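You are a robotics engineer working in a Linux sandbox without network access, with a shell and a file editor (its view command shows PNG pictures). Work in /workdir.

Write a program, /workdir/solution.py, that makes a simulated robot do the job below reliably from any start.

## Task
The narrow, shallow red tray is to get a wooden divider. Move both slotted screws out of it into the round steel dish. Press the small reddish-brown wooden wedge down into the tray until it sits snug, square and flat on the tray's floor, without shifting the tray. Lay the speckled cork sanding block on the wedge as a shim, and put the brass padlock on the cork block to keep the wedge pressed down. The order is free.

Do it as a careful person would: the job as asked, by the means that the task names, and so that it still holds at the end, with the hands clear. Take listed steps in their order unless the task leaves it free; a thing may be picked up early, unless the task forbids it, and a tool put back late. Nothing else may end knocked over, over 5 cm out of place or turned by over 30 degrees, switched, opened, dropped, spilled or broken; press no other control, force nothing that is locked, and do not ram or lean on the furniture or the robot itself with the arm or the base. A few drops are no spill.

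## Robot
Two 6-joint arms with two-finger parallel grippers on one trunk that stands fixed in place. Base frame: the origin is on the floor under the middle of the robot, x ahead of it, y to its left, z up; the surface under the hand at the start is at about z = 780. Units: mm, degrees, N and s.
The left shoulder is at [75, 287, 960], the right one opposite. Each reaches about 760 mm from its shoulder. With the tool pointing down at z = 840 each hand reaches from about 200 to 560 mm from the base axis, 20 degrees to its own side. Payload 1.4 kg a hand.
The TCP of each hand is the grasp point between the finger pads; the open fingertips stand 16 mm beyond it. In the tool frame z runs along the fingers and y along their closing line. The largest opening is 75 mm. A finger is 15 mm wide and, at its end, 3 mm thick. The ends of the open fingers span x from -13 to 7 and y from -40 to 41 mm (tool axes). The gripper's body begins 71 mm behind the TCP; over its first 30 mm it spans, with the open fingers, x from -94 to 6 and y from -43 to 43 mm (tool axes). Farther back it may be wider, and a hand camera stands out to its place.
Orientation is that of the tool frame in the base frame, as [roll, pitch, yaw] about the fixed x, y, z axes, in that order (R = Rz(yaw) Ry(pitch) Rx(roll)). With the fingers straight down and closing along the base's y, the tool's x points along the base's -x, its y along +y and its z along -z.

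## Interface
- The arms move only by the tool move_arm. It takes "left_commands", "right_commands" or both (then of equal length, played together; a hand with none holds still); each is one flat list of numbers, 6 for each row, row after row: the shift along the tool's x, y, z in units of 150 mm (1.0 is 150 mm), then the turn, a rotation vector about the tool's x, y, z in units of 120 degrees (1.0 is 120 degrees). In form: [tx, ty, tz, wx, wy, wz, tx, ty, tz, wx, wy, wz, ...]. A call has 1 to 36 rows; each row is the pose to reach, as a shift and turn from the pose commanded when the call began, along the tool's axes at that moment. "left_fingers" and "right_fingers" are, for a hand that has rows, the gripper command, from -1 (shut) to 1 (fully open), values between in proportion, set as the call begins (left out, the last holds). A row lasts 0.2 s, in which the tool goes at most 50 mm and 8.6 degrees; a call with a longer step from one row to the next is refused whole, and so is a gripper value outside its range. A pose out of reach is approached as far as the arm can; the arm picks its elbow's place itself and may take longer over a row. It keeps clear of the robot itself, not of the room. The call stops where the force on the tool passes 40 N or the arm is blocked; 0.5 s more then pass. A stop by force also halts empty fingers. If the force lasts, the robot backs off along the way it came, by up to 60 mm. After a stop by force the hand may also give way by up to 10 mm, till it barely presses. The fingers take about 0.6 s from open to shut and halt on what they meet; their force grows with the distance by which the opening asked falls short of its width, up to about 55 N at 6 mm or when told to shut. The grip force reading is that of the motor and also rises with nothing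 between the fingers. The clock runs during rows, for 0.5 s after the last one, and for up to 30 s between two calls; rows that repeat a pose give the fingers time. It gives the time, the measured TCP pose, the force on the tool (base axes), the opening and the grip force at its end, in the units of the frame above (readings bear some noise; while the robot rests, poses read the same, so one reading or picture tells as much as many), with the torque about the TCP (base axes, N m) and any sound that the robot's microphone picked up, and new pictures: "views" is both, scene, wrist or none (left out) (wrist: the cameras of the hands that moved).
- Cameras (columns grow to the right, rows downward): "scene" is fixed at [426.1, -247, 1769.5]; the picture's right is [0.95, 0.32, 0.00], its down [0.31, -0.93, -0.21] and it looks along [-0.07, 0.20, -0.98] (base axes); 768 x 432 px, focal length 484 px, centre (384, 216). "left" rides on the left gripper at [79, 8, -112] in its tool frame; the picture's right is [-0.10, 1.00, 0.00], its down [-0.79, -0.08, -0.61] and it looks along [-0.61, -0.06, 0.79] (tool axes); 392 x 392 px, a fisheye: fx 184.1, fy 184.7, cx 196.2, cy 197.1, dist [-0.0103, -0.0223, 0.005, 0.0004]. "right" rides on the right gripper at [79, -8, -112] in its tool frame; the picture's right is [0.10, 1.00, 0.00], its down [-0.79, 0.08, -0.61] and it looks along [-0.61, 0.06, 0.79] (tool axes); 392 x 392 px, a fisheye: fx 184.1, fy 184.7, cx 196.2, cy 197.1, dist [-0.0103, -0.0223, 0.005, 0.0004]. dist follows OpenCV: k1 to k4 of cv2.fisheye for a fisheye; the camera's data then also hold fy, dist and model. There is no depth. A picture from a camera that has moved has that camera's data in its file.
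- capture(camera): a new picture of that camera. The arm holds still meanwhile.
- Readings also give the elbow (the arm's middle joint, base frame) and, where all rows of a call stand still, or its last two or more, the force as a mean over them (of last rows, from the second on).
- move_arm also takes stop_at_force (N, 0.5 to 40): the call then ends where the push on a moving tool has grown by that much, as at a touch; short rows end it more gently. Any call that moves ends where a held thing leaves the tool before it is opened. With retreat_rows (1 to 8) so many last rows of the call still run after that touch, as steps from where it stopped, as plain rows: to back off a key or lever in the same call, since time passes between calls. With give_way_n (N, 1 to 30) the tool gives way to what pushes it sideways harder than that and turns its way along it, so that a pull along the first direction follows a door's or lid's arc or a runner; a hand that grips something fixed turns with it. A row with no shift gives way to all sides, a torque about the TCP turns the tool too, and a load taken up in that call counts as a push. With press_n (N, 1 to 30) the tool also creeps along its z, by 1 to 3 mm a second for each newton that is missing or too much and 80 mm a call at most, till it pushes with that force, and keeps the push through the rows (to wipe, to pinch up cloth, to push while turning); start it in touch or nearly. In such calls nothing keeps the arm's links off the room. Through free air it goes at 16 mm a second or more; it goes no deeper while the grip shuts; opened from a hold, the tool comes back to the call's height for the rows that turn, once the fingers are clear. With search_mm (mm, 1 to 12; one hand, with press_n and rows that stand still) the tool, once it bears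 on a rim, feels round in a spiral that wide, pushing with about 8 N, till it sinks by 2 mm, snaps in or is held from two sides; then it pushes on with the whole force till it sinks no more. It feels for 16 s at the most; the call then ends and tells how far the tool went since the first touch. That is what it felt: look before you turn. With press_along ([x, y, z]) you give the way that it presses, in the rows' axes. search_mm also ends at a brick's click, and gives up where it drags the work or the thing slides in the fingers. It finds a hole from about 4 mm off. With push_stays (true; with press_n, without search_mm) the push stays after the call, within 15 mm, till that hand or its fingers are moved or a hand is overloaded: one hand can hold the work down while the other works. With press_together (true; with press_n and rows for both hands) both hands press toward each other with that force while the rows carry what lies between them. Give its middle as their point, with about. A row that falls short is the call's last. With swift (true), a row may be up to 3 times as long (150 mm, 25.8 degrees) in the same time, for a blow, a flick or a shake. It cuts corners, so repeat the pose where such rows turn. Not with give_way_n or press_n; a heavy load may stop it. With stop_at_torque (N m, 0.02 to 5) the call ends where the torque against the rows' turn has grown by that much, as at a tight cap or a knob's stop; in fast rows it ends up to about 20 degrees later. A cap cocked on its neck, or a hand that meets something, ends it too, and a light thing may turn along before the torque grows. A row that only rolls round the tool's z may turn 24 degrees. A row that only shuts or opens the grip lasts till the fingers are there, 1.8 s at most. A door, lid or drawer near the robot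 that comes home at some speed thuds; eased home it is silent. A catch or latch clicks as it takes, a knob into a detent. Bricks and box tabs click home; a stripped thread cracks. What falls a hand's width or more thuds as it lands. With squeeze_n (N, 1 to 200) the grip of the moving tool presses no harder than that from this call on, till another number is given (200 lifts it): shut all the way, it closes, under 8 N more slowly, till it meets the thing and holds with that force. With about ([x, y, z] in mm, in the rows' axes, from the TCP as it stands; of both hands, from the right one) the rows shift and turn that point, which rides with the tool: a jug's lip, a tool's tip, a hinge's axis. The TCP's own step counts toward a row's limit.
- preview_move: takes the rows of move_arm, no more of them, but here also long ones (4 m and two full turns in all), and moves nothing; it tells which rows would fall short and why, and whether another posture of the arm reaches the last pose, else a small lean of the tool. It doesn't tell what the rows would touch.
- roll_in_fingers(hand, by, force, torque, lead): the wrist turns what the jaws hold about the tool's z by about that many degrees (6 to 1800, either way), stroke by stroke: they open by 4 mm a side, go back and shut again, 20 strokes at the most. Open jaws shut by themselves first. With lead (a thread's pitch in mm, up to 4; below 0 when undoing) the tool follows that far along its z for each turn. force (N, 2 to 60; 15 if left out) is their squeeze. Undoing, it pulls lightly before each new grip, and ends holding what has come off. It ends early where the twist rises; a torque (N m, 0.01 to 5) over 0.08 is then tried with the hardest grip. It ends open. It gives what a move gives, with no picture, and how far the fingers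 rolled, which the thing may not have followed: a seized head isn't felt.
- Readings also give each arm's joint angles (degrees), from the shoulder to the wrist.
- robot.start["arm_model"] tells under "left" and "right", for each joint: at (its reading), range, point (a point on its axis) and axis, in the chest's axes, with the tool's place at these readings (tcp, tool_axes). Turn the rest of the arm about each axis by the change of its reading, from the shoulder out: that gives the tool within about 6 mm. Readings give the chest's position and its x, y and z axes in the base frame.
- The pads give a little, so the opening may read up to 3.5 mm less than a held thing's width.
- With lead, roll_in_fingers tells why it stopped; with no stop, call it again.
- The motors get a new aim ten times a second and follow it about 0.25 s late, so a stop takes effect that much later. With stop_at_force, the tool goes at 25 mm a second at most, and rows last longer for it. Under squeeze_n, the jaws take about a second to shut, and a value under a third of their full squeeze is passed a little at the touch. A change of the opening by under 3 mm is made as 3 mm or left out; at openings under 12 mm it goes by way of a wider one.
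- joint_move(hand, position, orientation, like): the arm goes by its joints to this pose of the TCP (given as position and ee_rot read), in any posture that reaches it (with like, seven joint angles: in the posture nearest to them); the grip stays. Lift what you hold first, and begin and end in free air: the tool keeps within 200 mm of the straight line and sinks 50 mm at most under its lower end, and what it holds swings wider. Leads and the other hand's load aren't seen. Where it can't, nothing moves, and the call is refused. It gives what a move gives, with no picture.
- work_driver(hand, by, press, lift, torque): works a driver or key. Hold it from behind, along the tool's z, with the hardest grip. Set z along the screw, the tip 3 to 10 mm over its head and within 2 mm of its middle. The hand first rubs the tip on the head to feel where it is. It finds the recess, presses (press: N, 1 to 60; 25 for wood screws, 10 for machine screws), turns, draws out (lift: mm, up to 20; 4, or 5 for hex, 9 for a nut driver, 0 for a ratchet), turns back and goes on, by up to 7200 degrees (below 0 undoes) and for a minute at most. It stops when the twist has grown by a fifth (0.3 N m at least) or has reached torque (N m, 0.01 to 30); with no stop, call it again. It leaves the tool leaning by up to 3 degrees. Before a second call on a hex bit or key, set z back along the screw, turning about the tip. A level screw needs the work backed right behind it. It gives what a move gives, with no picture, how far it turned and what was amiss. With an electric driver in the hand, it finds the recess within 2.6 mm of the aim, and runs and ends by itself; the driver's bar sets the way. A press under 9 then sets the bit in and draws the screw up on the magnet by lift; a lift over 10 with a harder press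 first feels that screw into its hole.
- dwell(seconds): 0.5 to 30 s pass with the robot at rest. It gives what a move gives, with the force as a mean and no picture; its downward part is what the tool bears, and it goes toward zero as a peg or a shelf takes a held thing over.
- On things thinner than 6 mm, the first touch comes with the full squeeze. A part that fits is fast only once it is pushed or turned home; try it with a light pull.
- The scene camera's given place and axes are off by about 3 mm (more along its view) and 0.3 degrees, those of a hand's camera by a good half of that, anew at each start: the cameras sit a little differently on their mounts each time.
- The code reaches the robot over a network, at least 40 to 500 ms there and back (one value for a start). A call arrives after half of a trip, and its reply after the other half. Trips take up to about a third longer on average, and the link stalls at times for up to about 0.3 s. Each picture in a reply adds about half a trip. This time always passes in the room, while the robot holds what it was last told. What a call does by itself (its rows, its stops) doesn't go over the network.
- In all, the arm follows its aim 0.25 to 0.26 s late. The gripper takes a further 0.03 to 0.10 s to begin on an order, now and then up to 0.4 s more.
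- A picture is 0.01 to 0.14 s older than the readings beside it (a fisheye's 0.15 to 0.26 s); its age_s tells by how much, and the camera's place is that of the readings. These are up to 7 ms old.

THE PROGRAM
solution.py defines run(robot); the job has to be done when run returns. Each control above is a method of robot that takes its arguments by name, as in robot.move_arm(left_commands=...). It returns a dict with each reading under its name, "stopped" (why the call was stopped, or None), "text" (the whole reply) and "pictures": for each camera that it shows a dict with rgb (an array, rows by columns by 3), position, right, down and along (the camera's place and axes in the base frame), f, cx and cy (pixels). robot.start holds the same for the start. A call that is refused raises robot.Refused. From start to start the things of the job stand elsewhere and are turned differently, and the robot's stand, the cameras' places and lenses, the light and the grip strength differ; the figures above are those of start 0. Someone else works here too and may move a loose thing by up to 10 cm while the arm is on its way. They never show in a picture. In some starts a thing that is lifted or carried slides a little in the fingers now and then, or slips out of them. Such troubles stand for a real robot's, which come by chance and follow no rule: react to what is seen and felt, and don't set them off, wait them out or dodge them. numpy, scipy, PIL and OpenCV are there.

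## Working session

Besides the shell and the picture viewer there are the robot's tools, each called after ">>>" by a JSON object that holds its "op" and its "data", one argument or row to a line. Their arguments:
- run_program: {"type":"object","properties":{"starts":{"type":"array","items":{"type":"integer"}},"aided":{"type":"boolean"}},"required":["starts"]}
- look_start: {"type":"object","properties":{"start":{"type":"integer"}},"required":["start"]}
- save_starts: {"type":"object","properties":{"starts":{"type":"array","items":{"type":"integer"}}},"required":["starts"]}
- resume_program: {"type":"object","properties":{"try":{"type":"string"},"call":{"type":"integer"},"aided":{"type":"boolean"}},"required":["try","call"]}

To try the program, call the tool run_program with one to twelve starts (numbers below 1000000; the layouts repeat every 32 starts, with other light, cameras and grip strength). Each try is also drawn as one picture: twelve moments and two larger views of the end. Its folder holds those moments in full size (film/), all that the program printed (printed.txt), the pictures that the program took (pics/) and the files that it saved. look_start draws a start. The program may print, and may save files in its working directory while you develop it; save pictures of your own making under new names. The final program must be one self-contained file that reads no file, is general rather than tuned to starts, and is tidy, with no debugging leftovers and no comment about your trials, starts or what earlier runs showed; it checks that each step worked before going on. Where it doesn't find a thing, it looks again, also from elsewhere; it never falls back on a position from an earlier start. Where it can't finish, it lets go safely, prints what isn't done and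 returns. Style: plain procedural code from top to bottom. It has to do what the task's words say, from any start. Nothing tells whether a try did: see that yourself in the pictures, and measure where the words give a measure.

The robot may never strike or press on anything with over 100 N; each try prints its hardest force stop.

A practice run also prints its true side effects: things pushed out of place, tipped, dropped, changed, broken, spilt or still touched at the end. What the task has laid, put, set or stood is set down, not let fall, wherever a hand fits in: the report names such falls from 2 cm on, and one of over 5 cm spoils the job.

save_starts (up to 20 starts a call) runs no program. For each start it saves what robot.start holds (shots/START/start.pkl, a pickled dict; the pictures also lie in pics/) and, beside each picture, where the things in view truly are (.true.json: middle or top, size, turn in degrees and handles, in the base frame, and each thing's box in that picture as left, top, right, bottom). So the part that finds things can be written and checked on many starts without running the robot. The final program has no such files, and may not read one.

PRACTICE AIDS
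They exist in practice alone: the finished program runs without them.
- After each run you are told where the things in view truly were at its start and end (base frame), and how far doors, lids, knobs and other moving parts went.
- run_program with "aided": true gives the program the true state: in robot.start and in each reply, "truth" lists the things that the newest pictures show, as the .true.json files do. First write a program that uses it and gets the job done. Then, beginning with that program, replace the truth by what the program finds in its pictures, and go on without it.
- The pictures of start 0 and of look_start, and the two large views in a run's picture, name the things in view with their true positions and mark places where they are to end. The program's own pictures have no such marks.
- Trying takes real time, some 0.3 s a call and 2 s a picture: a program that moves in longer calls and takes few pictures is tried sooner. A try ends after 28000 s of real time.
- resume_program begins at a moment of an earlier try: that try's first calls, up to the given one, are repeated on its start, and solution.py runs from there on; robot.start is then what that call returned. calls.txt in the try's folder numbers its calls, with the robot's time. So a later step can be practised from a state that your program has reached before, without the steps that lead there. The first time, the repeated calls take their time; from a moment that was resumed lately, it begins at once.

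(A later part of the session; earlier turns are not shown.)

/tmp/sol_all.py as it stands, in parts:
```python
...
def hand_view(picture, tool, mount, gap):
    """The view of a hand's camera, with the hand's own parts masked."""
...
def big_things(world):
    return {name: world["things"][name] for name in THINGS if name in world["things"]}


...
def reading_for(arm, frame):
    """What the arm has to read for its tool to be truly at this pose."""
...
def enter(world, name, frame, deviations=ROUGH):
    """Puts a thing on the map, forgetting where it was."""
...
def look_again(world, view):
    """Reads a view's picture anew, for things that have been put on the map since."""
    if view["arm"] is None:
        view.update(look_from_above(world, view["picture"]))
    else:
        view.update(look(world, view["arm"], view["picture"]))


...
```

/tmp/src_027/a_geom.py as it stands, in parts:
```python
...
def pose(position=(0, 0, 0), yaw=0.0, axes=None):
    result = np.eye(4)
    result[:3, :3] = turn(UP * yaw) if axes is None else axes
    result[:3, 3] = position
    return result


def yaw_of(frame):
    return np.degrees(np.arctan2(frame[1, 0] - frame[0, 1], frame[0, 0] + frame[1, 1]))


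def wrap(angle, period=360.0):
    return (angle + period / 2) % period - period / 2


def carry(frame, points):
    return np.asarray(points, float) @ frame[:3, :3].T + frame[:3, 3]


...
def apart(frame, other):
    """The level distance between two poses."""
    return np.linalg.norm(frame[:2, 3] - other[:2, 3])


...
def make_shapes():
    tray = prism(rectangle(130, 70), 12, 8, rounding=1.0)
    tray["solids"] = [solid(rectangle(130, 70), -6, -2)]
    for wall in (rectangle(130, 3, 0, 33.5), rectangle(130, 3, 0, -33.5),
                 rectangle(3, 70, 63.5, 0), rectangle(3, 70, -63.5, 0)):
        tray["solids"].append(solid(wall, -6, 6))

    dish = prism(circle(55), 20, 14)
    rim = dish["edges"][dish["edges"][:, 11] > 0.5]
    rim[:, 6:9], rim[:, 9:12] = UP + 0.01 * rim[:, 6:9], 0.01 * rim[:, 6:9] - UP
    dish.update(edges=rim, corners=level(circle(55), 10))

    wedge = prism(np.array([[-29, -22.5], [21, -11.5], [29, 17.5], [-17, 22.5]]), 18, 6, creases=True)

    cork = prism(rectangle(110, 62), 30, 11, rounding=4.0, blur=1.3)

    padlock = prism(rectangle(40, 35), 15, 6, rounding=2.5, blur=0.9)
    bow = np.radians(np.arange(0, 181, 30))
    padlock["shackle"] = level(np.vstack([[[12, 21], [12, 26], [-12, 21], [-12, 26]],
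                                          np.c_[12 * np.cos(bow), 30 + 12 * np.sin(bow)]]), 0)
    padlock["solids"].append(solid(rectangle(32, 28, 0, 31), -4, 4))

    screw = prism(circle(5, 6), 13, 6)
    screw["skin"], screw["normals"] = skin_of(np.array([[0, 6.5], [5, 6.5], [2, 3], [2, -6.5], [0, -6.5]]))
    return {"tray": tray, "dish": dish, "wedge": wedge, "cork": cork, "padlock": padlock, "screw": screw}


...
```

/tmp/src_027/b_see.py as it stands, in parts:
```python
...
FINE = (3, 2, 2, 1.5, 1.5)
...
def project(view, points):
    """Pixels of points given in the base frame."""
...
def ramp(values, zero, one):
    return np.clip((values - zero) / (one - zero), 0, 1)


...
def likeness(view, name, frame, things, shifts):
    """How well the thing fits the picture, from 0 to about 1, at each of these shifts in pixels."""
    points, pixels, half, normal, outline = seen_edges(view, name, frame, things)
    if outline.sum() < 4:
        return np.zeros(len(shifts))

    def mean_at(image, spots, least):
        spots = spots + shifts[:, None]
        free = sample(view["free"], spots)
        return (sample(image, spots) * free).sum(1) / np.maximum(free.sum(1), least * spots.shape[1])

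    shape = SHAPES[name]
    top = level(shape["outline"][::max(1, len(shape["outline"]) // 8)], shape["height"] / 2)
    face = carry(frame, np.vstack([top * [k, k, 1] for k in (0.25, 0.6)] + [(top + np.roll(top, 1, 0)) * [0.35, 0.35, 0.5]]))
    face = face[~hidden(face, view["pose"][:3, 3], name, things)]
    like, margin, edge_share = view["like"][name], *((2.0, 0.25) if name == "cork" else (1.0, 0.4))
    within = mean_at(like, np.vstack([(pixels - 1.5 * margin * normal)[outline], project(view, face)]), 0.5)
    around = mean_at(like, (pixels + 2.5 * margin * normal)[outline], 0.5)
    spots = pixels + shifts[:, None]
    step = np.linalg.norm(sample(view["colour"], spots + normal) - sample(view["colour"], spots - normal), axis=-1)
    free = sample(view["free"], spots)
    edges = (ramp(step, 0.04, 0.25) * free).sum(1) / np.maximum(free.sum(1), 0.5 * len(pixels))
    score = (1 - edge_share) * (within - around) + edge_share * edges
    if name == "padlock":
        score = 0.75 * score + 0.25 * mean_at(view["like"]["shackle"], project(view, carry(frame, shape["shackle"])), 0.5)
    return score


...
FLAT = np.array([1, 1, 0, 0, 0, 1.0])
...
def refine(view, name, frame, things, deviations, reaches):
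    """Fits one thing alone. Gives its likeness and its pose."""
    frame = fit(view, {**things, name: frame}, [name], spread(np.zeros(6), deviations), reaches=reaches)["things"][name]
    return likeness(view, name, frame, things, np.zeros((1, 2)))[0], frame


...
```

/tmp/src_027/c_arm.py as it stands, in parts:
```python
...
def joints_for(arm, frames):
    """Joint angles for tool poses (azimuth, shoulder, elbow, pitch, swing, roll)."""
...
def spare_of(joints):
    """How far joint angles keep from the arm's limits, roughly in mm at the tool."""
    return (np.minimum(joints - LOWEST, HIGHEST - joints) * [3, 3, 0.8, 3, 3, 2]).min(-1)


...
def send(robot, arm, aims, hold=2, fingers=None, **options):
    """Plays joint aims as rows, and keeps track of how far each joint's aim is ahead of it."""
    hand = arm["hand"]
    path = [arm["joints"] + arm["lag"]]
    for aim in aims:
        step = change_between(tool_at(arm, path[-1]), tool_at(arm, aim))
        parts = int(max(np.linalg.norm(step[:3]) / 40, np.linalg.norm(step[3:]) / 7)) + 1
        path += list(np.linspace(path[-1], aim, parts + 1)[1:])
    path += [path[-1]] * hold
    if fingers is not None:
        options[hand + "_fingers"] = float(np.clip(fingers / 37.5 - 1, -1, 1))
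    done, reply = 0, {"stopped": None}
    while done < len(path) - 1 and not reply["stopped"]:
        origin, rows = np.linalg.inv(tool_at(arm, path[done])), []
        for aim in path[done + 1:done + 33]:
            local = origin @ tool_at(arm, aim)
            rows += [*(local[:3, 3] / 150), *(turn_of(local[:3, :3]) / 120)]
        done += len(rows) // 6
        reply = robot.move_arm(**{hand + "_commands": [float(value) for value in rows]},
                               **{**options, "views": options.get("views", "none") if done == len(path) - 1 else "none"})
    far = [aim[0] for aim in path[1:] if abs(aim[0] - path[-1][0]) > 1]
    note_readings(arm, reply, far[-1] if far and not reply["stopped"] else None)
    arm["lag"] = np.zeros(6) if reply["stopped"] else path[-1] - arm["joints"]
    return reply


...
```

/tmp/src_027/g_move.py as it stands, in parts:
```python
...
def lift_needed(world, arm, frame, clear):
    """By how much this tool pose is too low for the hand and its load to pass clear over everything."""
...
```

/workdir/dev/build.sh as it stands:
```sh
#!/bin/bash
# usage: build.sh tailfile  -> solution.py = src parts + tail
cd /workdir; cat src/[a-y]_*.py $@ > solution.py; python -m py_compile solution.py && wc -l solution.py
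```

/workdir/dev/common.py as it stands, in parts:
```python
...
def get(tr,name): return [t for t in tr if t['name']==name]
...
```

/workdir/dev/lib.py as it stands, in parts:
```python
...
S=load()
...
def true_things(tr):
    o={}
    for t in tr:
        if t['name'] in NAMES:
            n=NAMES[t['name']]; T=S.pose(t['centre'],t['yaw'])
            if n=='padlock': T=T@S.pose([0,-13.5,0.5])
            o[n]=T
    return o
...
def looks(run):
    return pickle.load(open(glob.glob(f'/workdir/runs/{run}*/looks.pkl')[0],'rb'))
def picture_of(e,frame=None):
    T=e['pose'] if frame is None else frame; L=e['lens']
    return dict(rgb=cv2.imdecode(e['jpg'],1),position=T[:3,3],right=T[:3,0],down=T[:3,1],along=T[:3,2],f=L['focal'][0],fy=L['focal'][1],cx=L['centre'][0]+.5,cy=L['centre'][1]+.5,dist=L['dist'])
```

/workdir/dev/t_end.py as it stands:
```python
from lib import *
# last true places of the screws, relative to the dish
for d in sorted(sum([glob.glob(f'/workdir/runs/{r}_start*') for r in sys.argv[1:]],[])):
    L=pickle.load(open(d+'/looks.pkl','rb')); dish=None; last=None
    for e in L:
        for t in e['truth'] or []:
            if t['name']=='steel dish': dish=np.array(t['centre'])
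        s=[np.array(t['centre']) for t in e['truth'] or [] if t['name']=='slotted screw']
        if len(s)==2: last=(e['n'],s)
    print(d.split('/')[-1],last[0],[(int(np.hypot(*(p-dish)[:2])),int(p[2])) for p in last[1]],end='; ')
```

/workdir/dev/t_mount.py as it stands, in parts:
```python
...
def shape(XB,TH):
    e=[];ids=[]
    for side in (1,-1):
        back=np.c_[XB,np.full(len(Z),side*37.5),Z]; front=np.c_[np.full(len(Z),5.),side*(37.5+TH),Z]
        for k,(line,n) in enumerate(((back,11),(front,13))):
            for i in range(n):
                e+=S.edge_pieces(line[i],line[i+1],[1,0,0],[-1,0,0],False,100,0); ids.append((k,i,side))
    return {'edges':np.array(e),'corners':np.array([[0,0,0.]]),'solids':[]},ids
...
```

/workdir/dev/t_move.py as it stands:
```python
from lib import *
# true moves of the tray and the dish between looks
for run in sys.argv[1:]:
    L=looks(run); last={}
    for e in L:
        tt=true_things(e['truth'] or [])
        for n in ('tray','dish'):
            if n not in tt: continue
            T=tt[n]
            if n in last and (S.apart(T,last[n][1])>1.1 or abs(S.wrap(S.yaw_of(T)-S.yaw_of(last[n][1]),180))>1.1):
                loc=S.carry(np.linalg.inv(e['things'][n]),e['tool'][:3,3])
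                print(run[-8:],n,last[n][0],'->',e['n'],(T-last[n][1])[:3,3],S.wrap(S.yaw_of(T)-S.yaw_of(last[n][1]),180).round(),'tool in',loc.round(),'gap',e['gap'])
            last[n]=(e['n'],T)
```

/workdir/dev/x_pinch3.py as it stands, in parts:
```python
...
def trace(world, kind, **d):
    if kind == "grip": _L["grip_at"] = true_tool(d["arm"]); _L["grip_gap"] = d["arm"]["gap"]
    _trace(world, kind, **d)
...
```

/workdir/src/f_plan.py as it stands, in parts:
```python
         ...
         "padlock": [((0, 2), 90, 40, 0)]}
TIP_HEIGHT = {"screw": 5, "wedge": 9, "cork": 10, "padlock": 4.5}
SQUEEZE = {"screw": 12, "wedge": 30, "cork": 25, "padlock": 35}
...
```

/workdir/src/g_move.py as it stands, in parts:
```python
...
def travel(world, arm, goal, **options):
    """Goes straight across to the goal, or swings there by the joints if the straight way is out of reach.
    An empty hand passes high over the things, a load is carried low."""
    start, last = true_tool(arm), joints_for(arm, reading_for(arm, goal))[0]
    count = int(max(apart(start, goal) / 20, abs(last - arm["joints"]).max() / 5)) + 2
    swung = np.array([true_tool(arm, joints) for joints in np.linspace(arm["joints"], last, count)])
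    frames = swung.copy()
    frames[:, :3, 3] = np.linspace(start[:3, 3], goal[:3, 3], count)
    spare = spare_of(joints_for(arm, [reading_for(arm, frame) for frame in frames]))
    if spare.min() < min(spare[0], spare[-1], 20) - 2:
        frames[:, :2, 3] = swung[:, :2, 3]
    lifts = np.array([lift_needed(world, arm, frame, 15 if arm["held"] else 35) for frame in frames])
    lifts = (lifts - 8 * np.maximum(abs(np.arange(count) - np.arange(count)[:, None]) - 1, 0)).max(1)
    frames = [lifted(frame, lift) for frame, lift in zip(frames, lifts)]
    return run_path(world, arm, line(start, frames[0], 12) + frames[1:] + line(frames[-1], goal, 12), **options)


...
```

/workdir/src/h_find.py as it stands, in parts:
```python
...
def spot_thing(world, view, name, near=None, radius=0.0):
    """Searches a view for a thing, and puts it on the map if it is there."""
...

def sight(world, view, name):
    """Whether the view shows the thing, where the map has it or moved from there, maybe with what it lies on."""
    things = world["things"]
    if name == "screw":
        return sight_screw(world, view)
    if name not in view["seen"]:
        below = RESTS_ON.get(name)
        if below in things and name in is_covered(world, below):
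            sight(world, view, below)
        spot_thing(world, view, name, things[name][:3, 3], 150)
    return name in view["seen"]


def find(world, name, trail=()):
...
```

View /tmp/m.png

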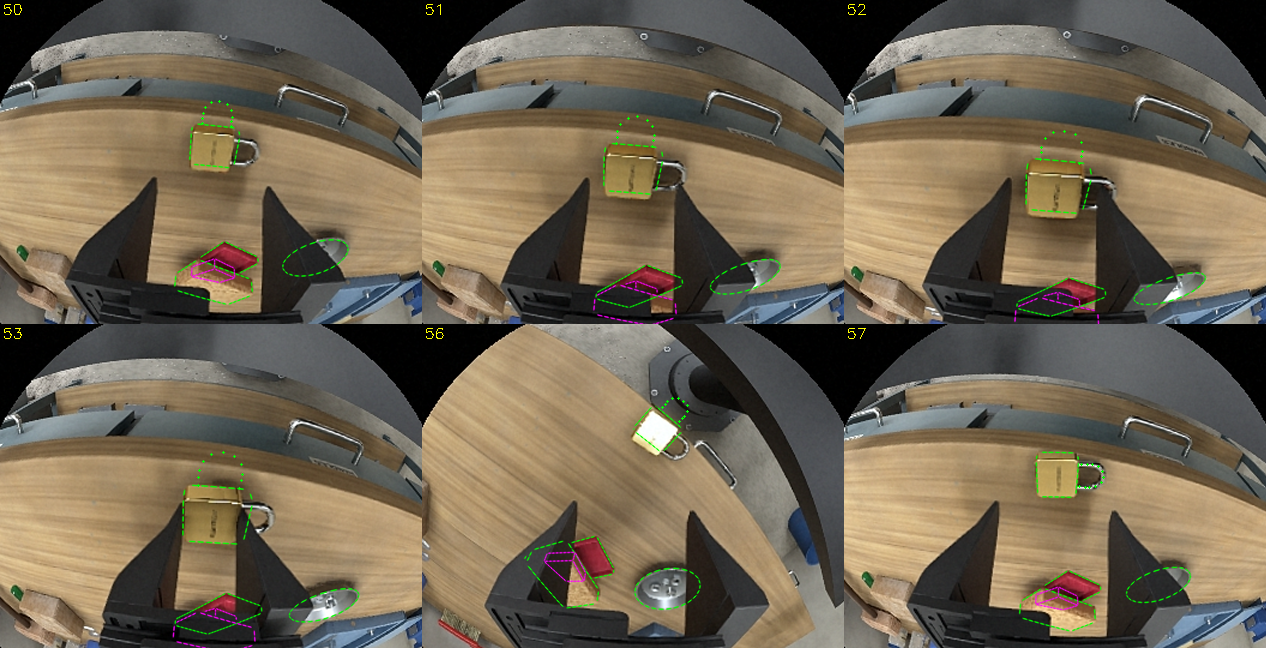

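```bash
cd /workdir; python - <<'E'
def sub(f,a,b):
    s=open(f).read(); assert s.count(a)==1,(f,a,s.count(a)); open(f,'w').write(s.replace(a,b))
sub('src/f_plan.py','"screw": 5, "wedge": 9','"screw": 6.5, "wedge": 9')
sub('src/a_geom.py','''    padlock["solids"].append(''','''    padlock["beside shackle"] = padlock["shackle"] * [1.75, 1.75, 1] - [0, 20, 0]
    padlock["solids"].append(''')
sub('src/b_see.py','''        score = 0.75 * score + 0.25 * mean_at(view["like"]["shackle"], project(view, carry(frame, shape["shackle"])), 0.5)
''','''        bow, beside = [mean_at(view["like"]["shackle"], project(view, carry(frame, shape[part])), 0.5)
                       for part in ("shackle", "beside shackle")]
        score = 0.75 * score + 0.25 * np.maximum(bow - 0.8 * beside, 0)
''')
sub('src/h_find.py','''def sight(world, view, name):''','''def check_padlock_turn(world, view):
    """The padlock's body is nearly square, so this tries whether it fits the view better turned round."""
    trials = [refine(view, "padlock", view["seen"]["padlock"] @ pose(yaw=yaw), big_things(world), 4 * FLAT, (5,) + FINE)
              for yaw in (0, 90, 180, 270)]
    score, frame = max(trials, key=lambda trial: trial[0])
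    trace(world, "turns", scores=np.array([trial[0] for trial in trials]))
    if score > trials[0][0] + 0.08:
        enter(world, "padlock", frame)
        look_again(world, view)


def sight(world, view, name):''')
sub('src/h_find.py','''        spot_thing(world, view, name, things[name][:3, 3], 150)
''','''        spot_thing(world, view, name, things[name][:3, 3], 150)
    elif name == "padlock":
        check_padlock_turn(world, view)
''')
sub('src/g_move.py','''    spare = spare_of(joints_for(arm, [reading_for(arm, frame) for frame in frames]))
''','''    joints = joints_for(arm, [reading_for(arm, frame) for frame in frames])
    spare = spare_of(joints)
''')
sub('src/g_move.py','''    lifts = np.array([lift_needed(world, arm, frame, 15 if arm["held"] else 35) for frame in frames])
''','''    clear = {None: 35, "screw": 22}.get(arm["held"], 15) + 12 * ramp(joints[:, 2].min(), 50, 25)
    lifts = np.array([lift_needed(world, arm, frame, clear) for frame in frames])
''')
sub('src/g_move.py','''    An empty hand passes high over the things, a load is carried low."""''','''    An empty hand passes high over the things, a load is carried low. An outstretched arm dips on its way."""''')
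sub('src/c_arm.py','''        parts = int(max(np.linalg.norm(step[:3]) / 40, np.linalg.norm(step[3:]) / 7)) + 1
''','''        bend = abs(aim - path[-1])[2] / (4 if arm["held"] else 8)
        parts = int(max(np.linalg.norm(step[:3]) / 40, np.linalg.norm(step[3:]) / 7, bend)) + 1
''')
E
cd dev; cat t_scene.py; cat > t_padturn.py <<'E'
from lib import *
S.trace=lambda *a,**k: None
rows=[]
for run in sorted(sum([glob.glob(f'../runs/{r}_*') for r in sys.argv[1:]],[])):
    L=looks(run); k=0
    for e in L:
        tt=true_things(e['truth'] or [])
        if 'padlock' not in e['seen'] or 'padlock' not in tt or e['held'] or S.apart(e['tool'],e['seen']['padlock'])>60: continue
        v=S.hand_view(picture_of(e),e['pose']@np.linalg.inv(e['mount']),e['mount'],e['gap'])
        things={n:T for n,T in e['things'].items() if n in S.THINGS}
        T=e['seen']['padlock']; off=round(S.wrap(S.yaw_of(tt['padlock'])-S.yaw_of(T))/90)*90
        sc=np.array([S.refine(v,'padlock',T@S.pose(yaw=off+y),things,4*S.FLAT,(5,)+S.FINE)[0] for y in (0,90,180,270)])
        rows.append((sc[0]-sc[1:].max(),run[8:],e['pic'],off,sc,round(e['tool'][2,3])))
rows.sort(key=lambda r:r[0]); print(len(rows))
for r in rows[:8]+[r for r in rows if r[3]]: print(f'{r[0]:.2f}',*r[1:])
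print(np.percentile([r[4][0] for r in rows],[0,5,25,50]))
E
python t_padturn.py 028 016 017
```

```text
from lib import *
import os
from multiprocessing import Pool
S.trace=lambda *a,**k: SC.append(k.get('score')) if a[1]=='spot' else None
SC=[]
def one(s):
    st=start(s); p=st['pictures']['scene']
    tr=json.load(open(f'/workdir/shots/{s}/pics/000_scene.true.json')); tr=tr if isinstance(tr,list) else tr['things']; tt=true_things(tr)
    w=S.new_world(types.SimpleNamespace(start=st)); view=S.look_from_above(w,p); out={}
    for n in S.THINGS:
        S.spot_thing(w,view,n); out[n]=[SC[-1]]
    off=np.median([(w['things'][n]-tt[n])[:2,3] for n in tt if n in w['things']],0)
    for n in S.THINGS:
        if n not in tt: out[n]+=['hid' if n not in w['things'] else 'FALSE?',0]
        elif n not in w['things']: out[n]+=['MISS',0]
        else: out[n]+=[np.linalg.norm((w['things'][n]-tt[n])[:2,3]-off),abs(S.wrap(S.yaw_of(w['things'][n])-S.yaw_of(tt[n]),S.YAW_RANGE[n]))]
    return s,out
if __name__=='__main__':
    ss=[int(a) for a in sys.argv[1:]] or sorted(int(os.path.basename(d)) for d in glob.glob('/workdir/shots/*'))
    R=Pool(2).map(one,ss)
    for n in S.THINGS:
        ok=[o[n][0] for s,o in R if not isinstance(o[n][1],str) and o[n][1]<4 and o[n][2]<6]
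        print(n,len(ok),'scores',np.percentile(ok,[0,10,50]),'bad:',[(s,round(o[n][0],2),o[n][1] if isinstance(o[n][1],str) else round(o[n][1]),round(o[n][2])) for s,o in R if isinstance(o[n][1],str) or o[n][1]>=4 or o[n][2]>=6])
153
0.00 028_start33 86 0 [0.58 0.4  0.58 0.4 ] 802
0.00 028_start36 76 0 [0.53 0.41 0.53 0.41] 801
0.01 028_start33 85 0 [0.64 0.44 0.63 0.42] 821
0.02 028_start36 75 0 [0.75 0.48 0.73 0.48] 822
0.02 017_start25 54 0 [0.56 0.38 0.54 0.38] 802
0.03 016_start22 51 0 [0.72 0.46 0.69 0.46] 803
0.04 017_start31 59 0 [0.76 0.48 0.72 0.48] 803
0.05 017_start25 53 0 [0.78 0.47 0.73 0.47] 822
0.10 028_start39 56 -90 [0.69 0.59 0.52 0.53] 916
0.20 028_start39 52 -90 [0.89 0.42 0.7  0.42] 805
0.21 028_start39 51 -90 [0.93 0.43 0.72 0.43] 824
0.23 028_start39 50 -90 [0.97 0.45 0.74 0.45] 862
[0.53 0.68 0.81 0.85]
```

```bash
cd /workdir/dev; time python t_scene.py; cd ..; dev/build.sh dev/x_trace.py
```

```text
tray 32 scores [0.94 0.98 1.  ] bad: []
dish 28 scores [0.99 1.   1.  ] bad: [(7, np.float32(1.0), 5, 0), (18, np.float32(0.96), 5, 0), (22, np.float32(0.99), 5, 0), (31, np.float32(1.0), 4, 0)]
cork 28 scores [0.55 0.63 0.77] bad: [(2, np.float32(0.85), 11, 3), (17, np.float32(0.71), 12, 1), (18, np.float32(0.58), 6, 0), (28, np.float32(0.66), 10, 1)]
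wedge 32 scores [0.65 0.77 0.87] bad: []
padlock 30 scores [0.7  0.81 0.88] bad: [(18, np.float32(0.83), 5, 3), (31, np.float32(0.88), 2, 7)]
1826 solution.py
real	0m52.674s
user	1m41.537s
sys	0m2.145s
```

>>> {"op": "run_program", "data": {
  "starts": [41,42,43,44,45,47,48,49,50,51],
  "aided": true
}}

```text
start 41: the program ran to its end; ended at 291 s after 91 calls; force stops 0; side effects: none; picture: runs/029_start41/film.png
truly, at the start (base frame, mm): slotted screw middle [483.0, -52.0, 791.0], turned -18.0 degrees; steel dish middle [530.0, 148.0, 790.0], turned 10.0 degrees; slotted screw middle [526.0, -66.0, 791.0], turned -18.0 degrees; wood offcut middle [387.0, -79.0, 789.0], turned 73.0 degrees; screw tray top [502.0, -58.0, 784.0], turned -18.0 degrees; sanding block middle [402.0, -198.0, 795.0], turned -125.0 degrees; padlock middle [415.0, 121.0, 787.0], turned 65.0 degrees; red screw tray middle [502.0, -58.0, 786.0], turned -18.0 degrees; stay nut middle [523.0, 128.0, 788.0], turned 60.0 degrees; stay nut middle [516.0, 164.0, 788.0], turned 35.0 degrees; stay nut middle [551.0, 151.0, 788.0], turned 10.0 degrees; middle bench drawer middle [440.0, 110.0, 650.0], slid to 0.0 (shut 0.0, open 328.0); hardwood block middle [640.0, -335.0, 805.0], turned -177.0 degrees; right bench drawer middle [440.0, -384.0, 650.0], slid to 0.0 (shut 0.0, open 328.0)
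truly, at the end (base frame, mm): slotted screw middle [530.0, 154.0, 791.0], turned 12.0 degrees; steel dish middle [530.0, 148.0, 790.0], turned 10.0 degrees; slotted screw middle [521.0, 146.0, 788.0], turned -30.0 degrees; wood offcut middle [501.0, -61.0, 793.0], turned 72.0 degrees; screw tray top [503.0, -59.0, 784.0], turned -18.0 degrees; sanding block middle [501.0, -63.0, 817.0], turned 163.0 degrees; padlock middle [497.0, -60.0, 839.0], turned 76.0 degrees; right bench drawer middle [440.0, -384.0, 650.0], slid to 0.0 (shut 0.0, open 328.0); punch middle [660.0, -435.0, 791.0], turned -3.0 degrees; left bench drawer middle [441.0, 603.0, 650.0], slid to 0.0 (shut 0.0, open 328.0); stay nut middle [516.0, 164.0, 788.0], turned 35.0 degrees; hardwood block middle [640.0, -335.0, 805.0], turned -177.0 degrees
truly, parts that move: middle bench drawer slides from 0 (shut) to 328 (open) mm: 0 at the start, 0 to 0 on the way, 0 at the end; right bench drawer slides from 0 (shut) to 328 (open) mm: 0 at the start, 0 to 0 on the way, 0 at the end; left bench drawer slides from 0 (shut) to 328 (open) mm: 0 at the start, 0 to 0 on the way, 0 at the end; near latch rod of the blue locker door slides from 0 (shut) to 16 (open) mm: 0 at the start, 0 to 0 on the way, 0 at the end; latch spindle of the blue locker door turns from 0 (shut) to 60 (open) degrees: 0 at the start, 0 to 0 on the way, 0 at the end
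The job is done.
calls 91 t 291.1

start 42: the program ran to its end; ended at 232 s after 84 calls; force stops 0; side effects: none; picture: runs/029_start42/film.png
truly, at the start (base frame, mm): slotted screw middle [452.0, -92.0, 791.0], turned -10.0 degrees; steel dish middle [433.0, 39.0, 790.0], turned -78.0 degrees; slotted screw middle [497.0, -100.0, 791.0], turned -10.0 degrees; wood offcut middle [455.0, -203.0, 789.0], turned -55.0 degrees; screw tray top [472.0, -95.0, 784.0], turned -10.0 degrees; sanding block middle [342.0, -295.0, 795.0], turned -64.0 degrees; padlock middle [294.0, -33.0, 787.0], turned 180.0 degrees; stay nut middle [413.0, 45.0, 788.0], turned -28.0 degrees; stay nut middle [437.0, 18.0, 788.0], turned -78.0 degrees; stay nut middle [449.0, 53.0, 788.0], turned -53.0 degrees; red screw tray middle [472.0, -95.0, 786.0], turned -10.0 degrees; hardwood block middle [590.0, -435.0, 805.0], turned -177.0 degrees; middle bench drawer middle [390.0, 10.0, 650.0], slid to 0.0 (shut 0.0, open 328.0); punch middle [610.0, -535.0, 791.0], turned -3.0 degrees; right bench drawer middle [390.0, -483.0, 650.0], slid to 0.0 (shut 0.0, open 328.0); near latch rod of the blue locker door middle [612.0, 212.0, 793.0], slid to 0.0 (shut 0.0, open 16.0)
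truly, at the end (base frame, mm): slotted screw middle [430.0, 39.0, 787.0], turned 108.0 degrees; steel dish middle [433.0, 39.0, 790.0], turned -78.0 degrees; slotted screw middle [433.0, 47.0, 787.0], turned -24.0 degrees; wood offcut middle [469.0, -94.0, 793.0], turned -100.0 degrees; screw tray top [473.0, -94.0, 784.0], turned -10.0 degrees; sanding block middle [472.0, -93.0, 817.0], turned -11.0 degrees; padlock middle [465.0, -94.0, 839.0], turned 79.0 degrees; right bench drawer middle [390.0, -483.0, 650.0], slid to 0.0 (shut 0.0, open 328.0); left bench drawer middle [391.0, 503.0, 650.0], slid to 0.0 (shut 0.0, open 328.0); hardwood block middle [590.0, -435.0, 805.0], turned -177.0 degrees; punch middle [610.0, -535.0, 791.0], turned -3.0 degrees; blue lock cover middle [660.0, 525.0, 798.0], turned -88.0 degrees; red screw tray middle [473.0, -94.0, 786.0], turned -10.0 degrees
truly, parts that move: middle bench drawer slides from 0 (shut) to 328 (open) mm: 0 at the start, 0 to 0 on the way, 0 at the end; right bench drawer slides from 0 (shut) to 328 (open) mm: 0 at the start, 0 to 0 on the way, 0 at the end; near latch rod of the blue locker door slides from 0 (shut) to 16 (open) mm: 0 at the start, 0 to 0 on the way, 0 at the end; left bench drawer slides from 0 (shut) to 328 (open) mm: 0 at the start, 0 to 0 on the way, 0 at the end
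The job is done.
calls 84 t 232.1

start 43: the program ran to its end; ended at 297 s after 98 calls; force stops 0; side effects: none; picture: runs/029_start43/film.png
truly, at the start (base frame, mm): steel dish middle [647.0, 168.0, 790.0], turned 5.0 degrees; wood offcut middle [496.0, -20.0, 789.0], turned -53.0 degrees; screw tray top [598.0, 19.0, 784.0], turned -105.0 degrees; sanding block middle [519.0, -193.0, 795.0], turned 4.0 degrees; padlock middle [538.0, 212.0, 787.0], turned -5.0 degrees; red screw tray middle [598.0, 19.0, 786.0], turned -105.0 degrees; stay nut middle [638.0, 149.0, 788.0], turned 55.0 degrees; stay nut middle [635.0, 185.0, 788.0], turned 30.0 degrees; stay nut middle [668.0, 170.0, 788.0], turned 5.0 degrees; middle bench drawer middle [590.0, 110.0, 650.0], slid to 0.0 (shut 0.0, open 328.0)
truly, at the end (base frame, mm): steel dish middle [647.0, 168.0, 790.0], turned 5.0 degrees; wood offcut middle [597.0, 18.0, 793.0], turned -12.0 degrees; screw tray top [599.0, 20.0, 784.0], turned -105.0 degrees; sanding block middle [603.0, 23.0, 817.0], turned 31.0 degrees; padlock middle [591.0, 21.0, 839.0], turned 75.0 degrees
truly, parts that move: middle bench drawer slides from 0 (shut) to 328 (open) mm: 0 at the start, 0 to 0 on the way, 0 at the end; near latch rod of the blue locker door slides from 0 (shut) to 16 (open) mm: 0 at the start, 0 to 0 on the way, 0 at the end; latch spindle of the blue locker door turns from 0 (shut) to 60 (open) degrees: 0 at the start, 0 to 0 on the way, 0 at the end; right bench drawer slides from 0 (shut) to 328 (open) mm: 0 at the start, 0 to 0 on the way, 0 at the end; left bench drawer slides from 0 (shut) to 328 (open) mm: 0 at the start, 0 to 0 on the way, 0 at the end
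The job is done.
calls 98 t 297.2

start 44: the program ran to its end; ended at 244 s after 83 calls; force stops 0; side effects: none; picture: runs/029_start44/film.png
truly, at the start (base frame, mm): steel dish middle [519.0, 175.0, 790.0], turned 105.0 degrees; wood offcut middle [450.0, -101.0, 789.0], turned -165.0 degrees; screw tray top [556.0, -61.0, 784.0], turned -75.0 degrees; sanding block middle [444.0, -307.0, 795.0], turned -174.0 degrees; padlock middle [396.0, 45.0, 787.0], turned -82.0 degrees; red screw tray middle [556.0, -61.0, 786.0], turned -75.0 degrees; stay nut middle [504.0, 160.0, 788.0], turned 130.0 degrees; stay nut middle [514.0, 195.0, 788.0], turned 105.0 degrees; stay nut middle [539.0, 169.0, 788.0], turned 155.0 degrees; middle bench drawer middle [490.0, 10.0, 650.0], slid to 0.0 (shut 0.0, open 328.0)
truly, at the end (base frame, mm): steel dish middle [519.0, 175.0, 790.0], turned 105.0 degrees; wood offcut middle [554.0, -64.0, 793.0], turned 15.0 degrees; screw tray top [555.0, -62.0, 784.0], turned -75.0 degrees; sanding block middle [553.0, -63.0, 817.0], turned -165.0 degrees; padlock middle [560.0, -60.0, 839.0], turned -75.0 degrees; stay nut middle [514.0, 195.0, 788.0], turned 105.0 degrees; right bench drawer middle [490.0, -484.0, 650.0], slid to 0.0 (shut 0.0, open 328.0); left bench drawer middle [491.0, 503.0, 650.0], slid to 0.0 (shut 0.0, open 328.0); stay nut middle [504.0, 160.0, 788.0], turned 130.0 degrees; stay nut middle [539.0, 169.0, 788.0], turned 155.0 degrees
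truly, parts that move: middle bench drawer slides from 0 (shut) to 328 (open) mm: 0 at the start, 0 to 0 on the way, 0 at the end; left bench drawer slides from 0 (shut) to 328 (open) mm: 0 at the start, 0 to 0 on the way, 0 at the end; right bench drawer slides from 0 (shut) to 328 (open) mm: 0 at the start, 0 to 0 on the way, 0 at the end; near latch rod of the blue locker door slides from 0 (shut) to 16 (open) mm: 0 at the start, 0 to 0 on the way, 0 at the end; latch spindle of the blue locker door turns from 0 (shut) to 60 (open) degrees: 0 at the start, 0 to 0 on the way, 0 at the end
The job is done.
calls 83 t 243.9

start 45: the program ran to its end; ended at 315 s after 95 calls; force stops 0; side effects: none; picture: runs/029_start45/film.png
truly, at the start (base frame, mm): slotted screw middle [620.0, -50.0, 791.0], turned 180.0 degrees; steel dish middle [634.0, 73.0, 790.0], turned 102.0 degrees; slotted screw middle [575.0, -50.0, 791.0], turned 180.0 degrees; wood offcut middle [478.0, -167.0, 789.0], turned 63.0 degrees; screw tray top [600.0, -50.0, 784.0], turned 180.0 degrees; sanding block middle [601.0, -154.0, 795.0], turned -168.0 degrees; padlock middle [493.0, 164.0, 787.0], turned -7.0 degrees; stay nut middle [619.0, 59.0, 788.0], turned 127.0 degrees; stay nut middle [630.0, 93.0, 788.0], turned 102.0 degrees; red screw tray middle [600.0, -50.0, 786.0], turned 180.0 degrees; stay nut middle [654.0, 67.0, 788.0], turned 152.0 degrees; middle bench drawer middle [540.0, 60.0, 650.0], slid to 0.0 (shut 0.0, open 328.0)
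truly, at the end (base frame, mm): slotted screw middle [623.0, 73.0, 791.0], turned -165.0 degrees; steel dish middle [634.0, 73.0, 790.0], turned 102.0 degrees; slotted screw middle [629.0, 80.0, 791.0], turned -165.0 degrees; wood offcut middle [605.0, -50.0, 793.0], turned 90.0 degrees; screw tray top [602.0, -51.0, 784.0], turned 180.0 degrees; sanding block middle [607.0, -49.0, 817.0], turned 178.0 degrees; padlock middle [607.0, -49.0, 839.0], turned -90.0 degrees; right bench drawer middle [540.0, -434.0, 650.0], slid to 0.0 (shut 0.0, open 328.0); left bench drawer middle [541.0, 553.0, 650.0], slid to 0.0 (shut 0.0, open 328.0)
truly, parts that move: middle bench drawer slides from 0 (shut) to 328 (open) mm: 0 at the start, 0 to 0 on the way, 0 at the end; right bench drawer slides from 0 (shut) to 328 (open) mm: 0 at the start, 0 to 0 on the way, 0 at the end; near latch rod of the blue locker door slides from 0 (shut) to 16 (open) mm: 0 at the start, 0 to 0 on the way, 0 at the end; latch spindle of the blue locker door turns from 0 (shut) to 60 (open) degrees: 0 at the start, 0 to 0 on the way, 0 at the end; left bench drawer slides from 0 (shut) to 328 (open) mm: 0 at the start, 0 to 0 on the way, 0 at the end
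The job is done.
calls 95 t 315.1

start 47: the program ran to its end; ended at 298 s after 84 calls; force stops 0; side effects: none; picture: runs/029_start47/film.png
truly, at the start (base frame, mm): steel dish middle [631.0, 277.0, 790.0], turned -104.0 degrees; wood offcut middle [474.0, -221.0, 789.0], turned -140.0 degrees; screw tray top [535.0, 69.0, 784.0], turned 15.0 degrees; sanding block middle [600.0, -227.0, 795.0], turned 106.0 degrees; padlock middle [471.0, 177.0, 787.0], turned -116.0 degrees; red screw tray middle [535.0, 69.0, 786.0], turned 15.0 degrees; stay nut middle [626.0, 256.0, 788.0], turned -104.0 degrees; stay nut middle [616.0, 291.0, 788.0], turned -54.0 degrees; stay nut middle [651.0, 283.0, 788.0], turned -79.0 degrees
truly, at the end (base frame, mm): steel dish middle [631.0, 277.0, 790.0], turned -104.0 degrees; wood offcut middle [534.0, 68.0, 793.0], turned -76.0 degrees; screw tray top [536.0, 68.0, 784.0], turned 15.0 degrees; sanding block middle [535.0, 69.0, 817.0], turned -168.0 degrees; padlock middle [540.0, 64.0, 839.0], turned -121.0 degrees; stay nut middle [616.0, 291.0, 788.0], turned -54.0 degrees
truly, parts that move: middle bench drawer slides from 0 (shut) to 328 (open) mm: 0 at the start, 0 to 0 on the way, 0 at the end; near latch rod of the blue locker door slides from 0 (shut) to 16 (open) mm: 0 at the start, 0 to 0 on the way, 0 at the end; latch spindle of the blue locker door turns from 0 (shut) to 60 (open) degrees: 0 at the start, 0 to 0 on the way, 0 at the end; left bench drawer slides from 0 (shut) to 328 (open) mm: 0 at the start, 0 to 0 on the way, 0 at the end; right bench drawer slides from 0 (shut) to 328 (open) mm: 0 at the start, 0 to 0 on the way, 0 at the end
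The job is done.
calls 84 t 297.9

start 48: the program ran to its end; ended at 332 s after 122 calls; force stops 0; side effects: none; picture: runs/029_start48/film.png
truly, at the start (base frame, mm): steel dish middle [582.0, 231.0, 790.0], turned 66.0 degrees; wood offcut middle [440.0, -94.0, 789.0], turned 59.0 degrees; screw tray top [500.0, 80.0, 784.0], turned 172.0 degrees; sanding block middle [633.0, -116.0, 795.0], turned 46.0 degrees; padlock middle [443.0, 298.0, 787.0], turned 50.0 degrees; red screw tray middle [500.0, 80.0, 786.0], turned 172.0 degrees; stay nut middle [561.0, 228.0, 788.0], turned 91.0 degrees; stay nut middle [595.0, 214.0, 788.0], turned 116.0 degrees; stay nut middle [591.0, 250.0, 788.0], turned 66.0 degrees; middle bench drawer middle [540.0, 160.0, 650.0], slid to 0.0 (shut 0.0, open 328.0)
truly, at the end (base frame, mm): steel dish middle [582.0, 231.0, 790.0], turned 66.0 degrees; wood offcut middle [501.0, 81.0, 793.0], turned 84.0 degrees; screw tray top [500.0, 80.0, 784.0], turned 172.0 degrees; sanding block middle [500.0, 80.0, 817.0], turned 172.0 degrees; padlock middle [493.0, 82.0, 839.0], turned 82.0 degrees; stay nut middle [561.0, 228.0, 788.0], turned 91.0 degrees; stay nut middle [591.0, 250.0, 788.0], turned 66.0 degrees
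truly, parts that move: middle bench drawer slides from 0 (shut) to 328 (open) mm: 0 at the start, 0 to 0 on the way, 0 at the end; near latch rod of the blue locker door slides from 0 (shut) to 16 (open) mm: 0 at the start, 0 to 0 on the way, 0 at the end; latch spindle of the blue locker door turns from 0 (shut) to 60 (open) degrees: 0 at the start, 0 to 0 on the way, 0 at the end; right bench drawer slides from 0 (shut) to 328 (open) mm: 0 at the start, 0 to 0 on the way, 0 at the end; left bench drawer slides from 0 (shut) to 328 (open) mm: 0 at the start, 0 to 0 on the way, 0 at the end
The job is done.
calls 122 t 331.6

start 49: the program ran to its end; ended at 239 s after 84 calls; force stops 0; side effects: none; picture: runs/029_start49/film.png
truly, at the start (base frame, mm): steel dish middle [478.0, 116.0, 790.0], turned -11.0 degrees; wood offcut middle [386.0, -235.0, 789.0], turned -4.0 degrees; screw tray top [487.0, -43.0, 784.0], turned -36.0 degrees; sanding block middle [454.0, -331.0, 795.0], turned 17.0 degrees; padlock middle [366.0, -38.0, 787.0], turned -85.0 degrees; red screw tray middle [487.0, -43.0, 786.0], turned -36.0 degrees; left bench drawer middle [441.0, 503.0, 650.0], slid to 0.0 (shut 0.0, open 328.0); stay nut middle [471.0, 136.0, 788.0], turned 14.0 degrees; hardwood block middle [640.0, -435.0, 805.0], turned -177.0 degrees; stay nut middle [465.0, 100.0, 788.0], turned 39.0 degrees; right bench drawer middle [440.0, -484.0, 650.0], slid to 0.0 (shut 0.0, open 328.0); stay nut middle [499.0, 112.0, 788.0], turned -11.0 degrees; punch middle [660.0, -535.0, 791.0], turned -3.0 degrees
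truly, at the end (base frame, mm): steel dish middle [478.0, 116.0, 790.0], turned -11.0 degrees; wood offcut middle [482.0, -41.0, 793.0], turned 54.0 degrees; screw tray top [486.0, -44.0, 784.0], turned -36.0 degrees; sanding block middle [481.0, -40.0, 817.0], turned 53.0 degrees; padlock middle [482.0, -32.0, 839.0], turned -36.0 degrees; right bench drawer middle [440.0, -484.0, 650.0], slid to 0.0 (shut 0.0, open 328.0); left bench drawer middle [441.0, 503.0, 650.0], slid to 0.0 (shut 0.0, open 328.0); stay nut middle [471.0, 136.0, 788.0], turned 14.0 degrees; hardwood block middle [640.0, -435.0, 805.0], turned -177.0 degrees; punch middle [660.0, -535.0, 791.0], turned -3.0 degrees; stay nut middle [465.0, 100.0, 788.0], turned 39.0 degrees
truly, parts that move: left bench drawer slides from 0 (shut) to 328 (open) mm: 0 at the start, 0 to 0 on the way, 0 at the end; right bench drawer slides from 0 (shut) to 328 (open) mm: 0 at the start, 0 to 0 on the way, 0 at the end; middle bench drawer slides from 0 (shut) to 328 (open) mm: 0 at the start, 0 to 0 on the way, 0 at the end; near latch rod of the blue locker door slides from 0 (shut) to 16 (open) mm: 0 at the start, 0 to 0 on the way, 0 at the end; latch spindle of the blue locker door turns from 0 (shut) to 60 (open) degrees: 0 at the start, 0 to 0 on the way, 0 at the end
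The job is done.
calls 84 t 238.8

start 50: the program ran to its end; ended at 367 s after 118 calls; force stops 0; side effects: none; picture: runs/029_start50/film.png
truly, at the start (base frame, mm): steel dish middle [568.0, 170.0, 790.0], turned 9.0 degrees; wood offcut middle [413.0, -80.0, 789.0], turned -77.0 degrees; screw tray top [604.0, 22.0, 784.0], turned -156.0 degrees; sanding block middle [577.0, -178.0, 795.0], turned 76.0 degrees; padlock middle [415.0, 137.0, 787.0], turned 137.0 degrees; stay nut middle [561.0, 150.0, 788.0], turned 59.0 degrees; stay nut middle [555.0, 186.0, 788.0], turned 34.0 degrees; red screw tray middle [604.0, 22.0, 786.0], turned -156.0 degrees; stay nut middle [589.0, 173.0, 788.0], turned 9.0 degrees
truly, at the end (base frame, mm): steel dish middle [568.0, 170.0, 790.0], turned 9.0 degrees; wood offcut middle [604.0, 20.0, 793.0], turned -66.0 degrees; screw tray top [604.0, 22.0, 784.0], turned -156.0 degrees; sanding block middle [602.0, 22.0, 817.0], turned 24.0 degrees; padlock middle [596.0, 25.0, 839.0], turned 68.0 degrees; stay nut middle [555.0, 186.0, 788.0], turned 34.0 degrees; narrow cupboard door middle [355.0, -808.0, 748.0], turned to 86.0 degrees (shut 0.0, open 88.0)
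truly, parts that move: narrow cupboard door turns from 0 (shut) to 88 (open) degrees: 86 at the start, 86 to 86 on the way, 86 at the end; middle bench drawer slides from 0 (shut) to 328 (open) mm: 0 at the start, 0 to 0 on the way, 0 at the end; near latch rod of the blue locker door slides from 0 (shut) to 16 (open) mm: 0 at the start, 0 to 0 on the way, 0 at the end; right bench drawer slides from 0 (shut) to 328 (open) mm: 0 at the start, 0 to 0 on the way, 0 at the end; latch spindle of the blue locker door turns from 0 (shut) to 60 (open) degrees: 0 at the start, 0 to 0 on the way, 0 at the end
The job is done.
calls 118 t 367.2

start 51: the program ran to its end; ended at 209 s after 76 calls; force stops 0; side effects: none; picture: runs/029_start51/film.png
truly, at the start (base frame, mm): slotted screw middle [489.0, -131.0, 791.0], turned -79.0 degrees; steel dish middle [513.0, 24.0, 790.0], turned 151.0 degrees; slotted screw middle [498.0, -175.0, 791.0], turned -79.0 degrees; wood offcut middle [350.0, -69.0, 789.0], turned -48.0 degrees; screw tray top [493.0, -150.0, 784.0], turned -79.0 degrees; sanding block middle [478.0, -307.0, 795.0], turned -70.0 degrees; padlock middle [373.0, 74.0, 787.0], turned 100.0 degrees; red screw tray middle [493.0, -150.0, 786.0], turned -79.0 degrees; stay nut middle [495.0, 34.0, 788.0], turned 151.0 degrees; stay nut middle [513.0, 3.0, 788.0], turned 176.0 degrees; stay nut middle [531.0, 35.0, 788.0], turned -159.0 degrees; middle bench drawer middle [440.0, 60.0, 650.0], slid to 0.0 (shut 0.0, open 328.0); hardwood block middle [640.0, -385.0, 805.0], turned -177.0 degrees; right bench drawer middle [440.0, -434.0, 650.0], slid to 0.0 (shut 0.0, open 328.0); punch middle [660.0, -485.0, 791.0], turned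 -3.0 degrees
truly, at the end (base frame, mm): slotted screw middle [521.0, 28.0, 788.0], turned -155.0 degrees; steel dish middle [513.0, 24.0, 790.0], turned 151.0 degrees; slotted screw middle [508.0, 21.0, 787.0], turned 62.0 degrees; wood offcut middle [492.0, -151.0, 793.0], turned 11.0 degrees; screw tray top [493.0, -150.0, 784.0], turned -79.0 degrees; sanding block middle [492.0, -149.0, 817.0], turned 11.0 degrees; padlock middle [484.0, -151.0, 839.0], turned 102.0 degrees; right bench drawer middle [440.0, -434.0, 650.0], slid to 0.0 (shut 0.0, open 328.0); left bench drawer middle [441.0, 553.0, 650.0], slid to 0.0 (shut 0.0, open 328.0); punch middle [660.0, -485.0, 791.0], turned -3.0 degrees; hardwood block middle [640.0, -385.0, 805.0], turned -177.0 degrees; red screw tray middle [493.0, -150.0, 786.0], turned -79.0 degrees
truly, parts that move: middle bench drawer slides from 0 (shut) to 328 (open) mm: 0 at the start, 0 to 0 on the way, 0 at the end; right bench drawer slides from 0 (shut) to 328 (open) mm: 0 at the start, 0 to 0 on the way, 0 at the end; left bench drawer slides from 0 (shut) to 328 (open) mm: 0 at the start, 0 to 0 on the way, 0 at the end; near latch rod of the blue locker door slides from 0 (shut) to 16 (open) mm: 0 at the start, 0 to 0 on the way, 0 at the end; latch spindle of the blue locker door turns from 0 (shut) to 60 (open) degrees: 0 at the start, 0 to 0 on the way, 0 at the end
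The job is done.
calls 76 t 209.3
```

```bash
cd /workdir/dev; ./sm 029; python t_end.py 029; echo; python t_move.py ../runs/029_*
```

```text
41: scr scr wed cor [pad moved@71] pad 
42: scr scr wed cor pad 
43: scr scr wed cor pad 
44: scr scr wed cor pad 
45: scr scr wed cor pad 
47: scr scr wed cor pad 
48: scr scr wed cor pad (via) pad cor pad 
49: scr scr wed cor pad 
50: scr scr [wed moved@36] wed cor [pad lost@81] [pad lost@86] (via) pad pad 
51: scr scr wed cor [pad moved@61] pad 
029_start41 91 [(6, 791), (9, 788)]; 029_start42 84 [(3, 787), (8, 787)]; 029_start43 97 [(7, 791), (3, 791)]; 029_start44 81 [(9, 787), (15, 787)]; 029_start45 95 [(11, 791), (8, 791)]; 029_start47 83 [(8, 791), (5, 791)]; 029_start48 121 [(12, 791), (5, 791)]; 029_start49 31 [(7, 791), (10, 787)]; 029_start50 117 [(9, 787), (7, 791)]; 029_start51 76 [(8, 788), (5, 787)]; 
_start41 tray 10 -> 12 [ 1. -1.  0.] 0.0 tool in [26. -5. 36.] gap 8.7
_start42 tray 23 -> 26 [1. 2. 0.] 0.0 tool in [-4. 12. 35.] gap 8.6
_start45 tray 29 -> 31 [ 2. -1.  0.] 0.0 tool in [-36.   6.  38.] gap 8.5
_start49 tray 44 -> 46 [-1. -1.  0.] 0.0 tool in [ 7.  0. 40.] gap 51.7
```

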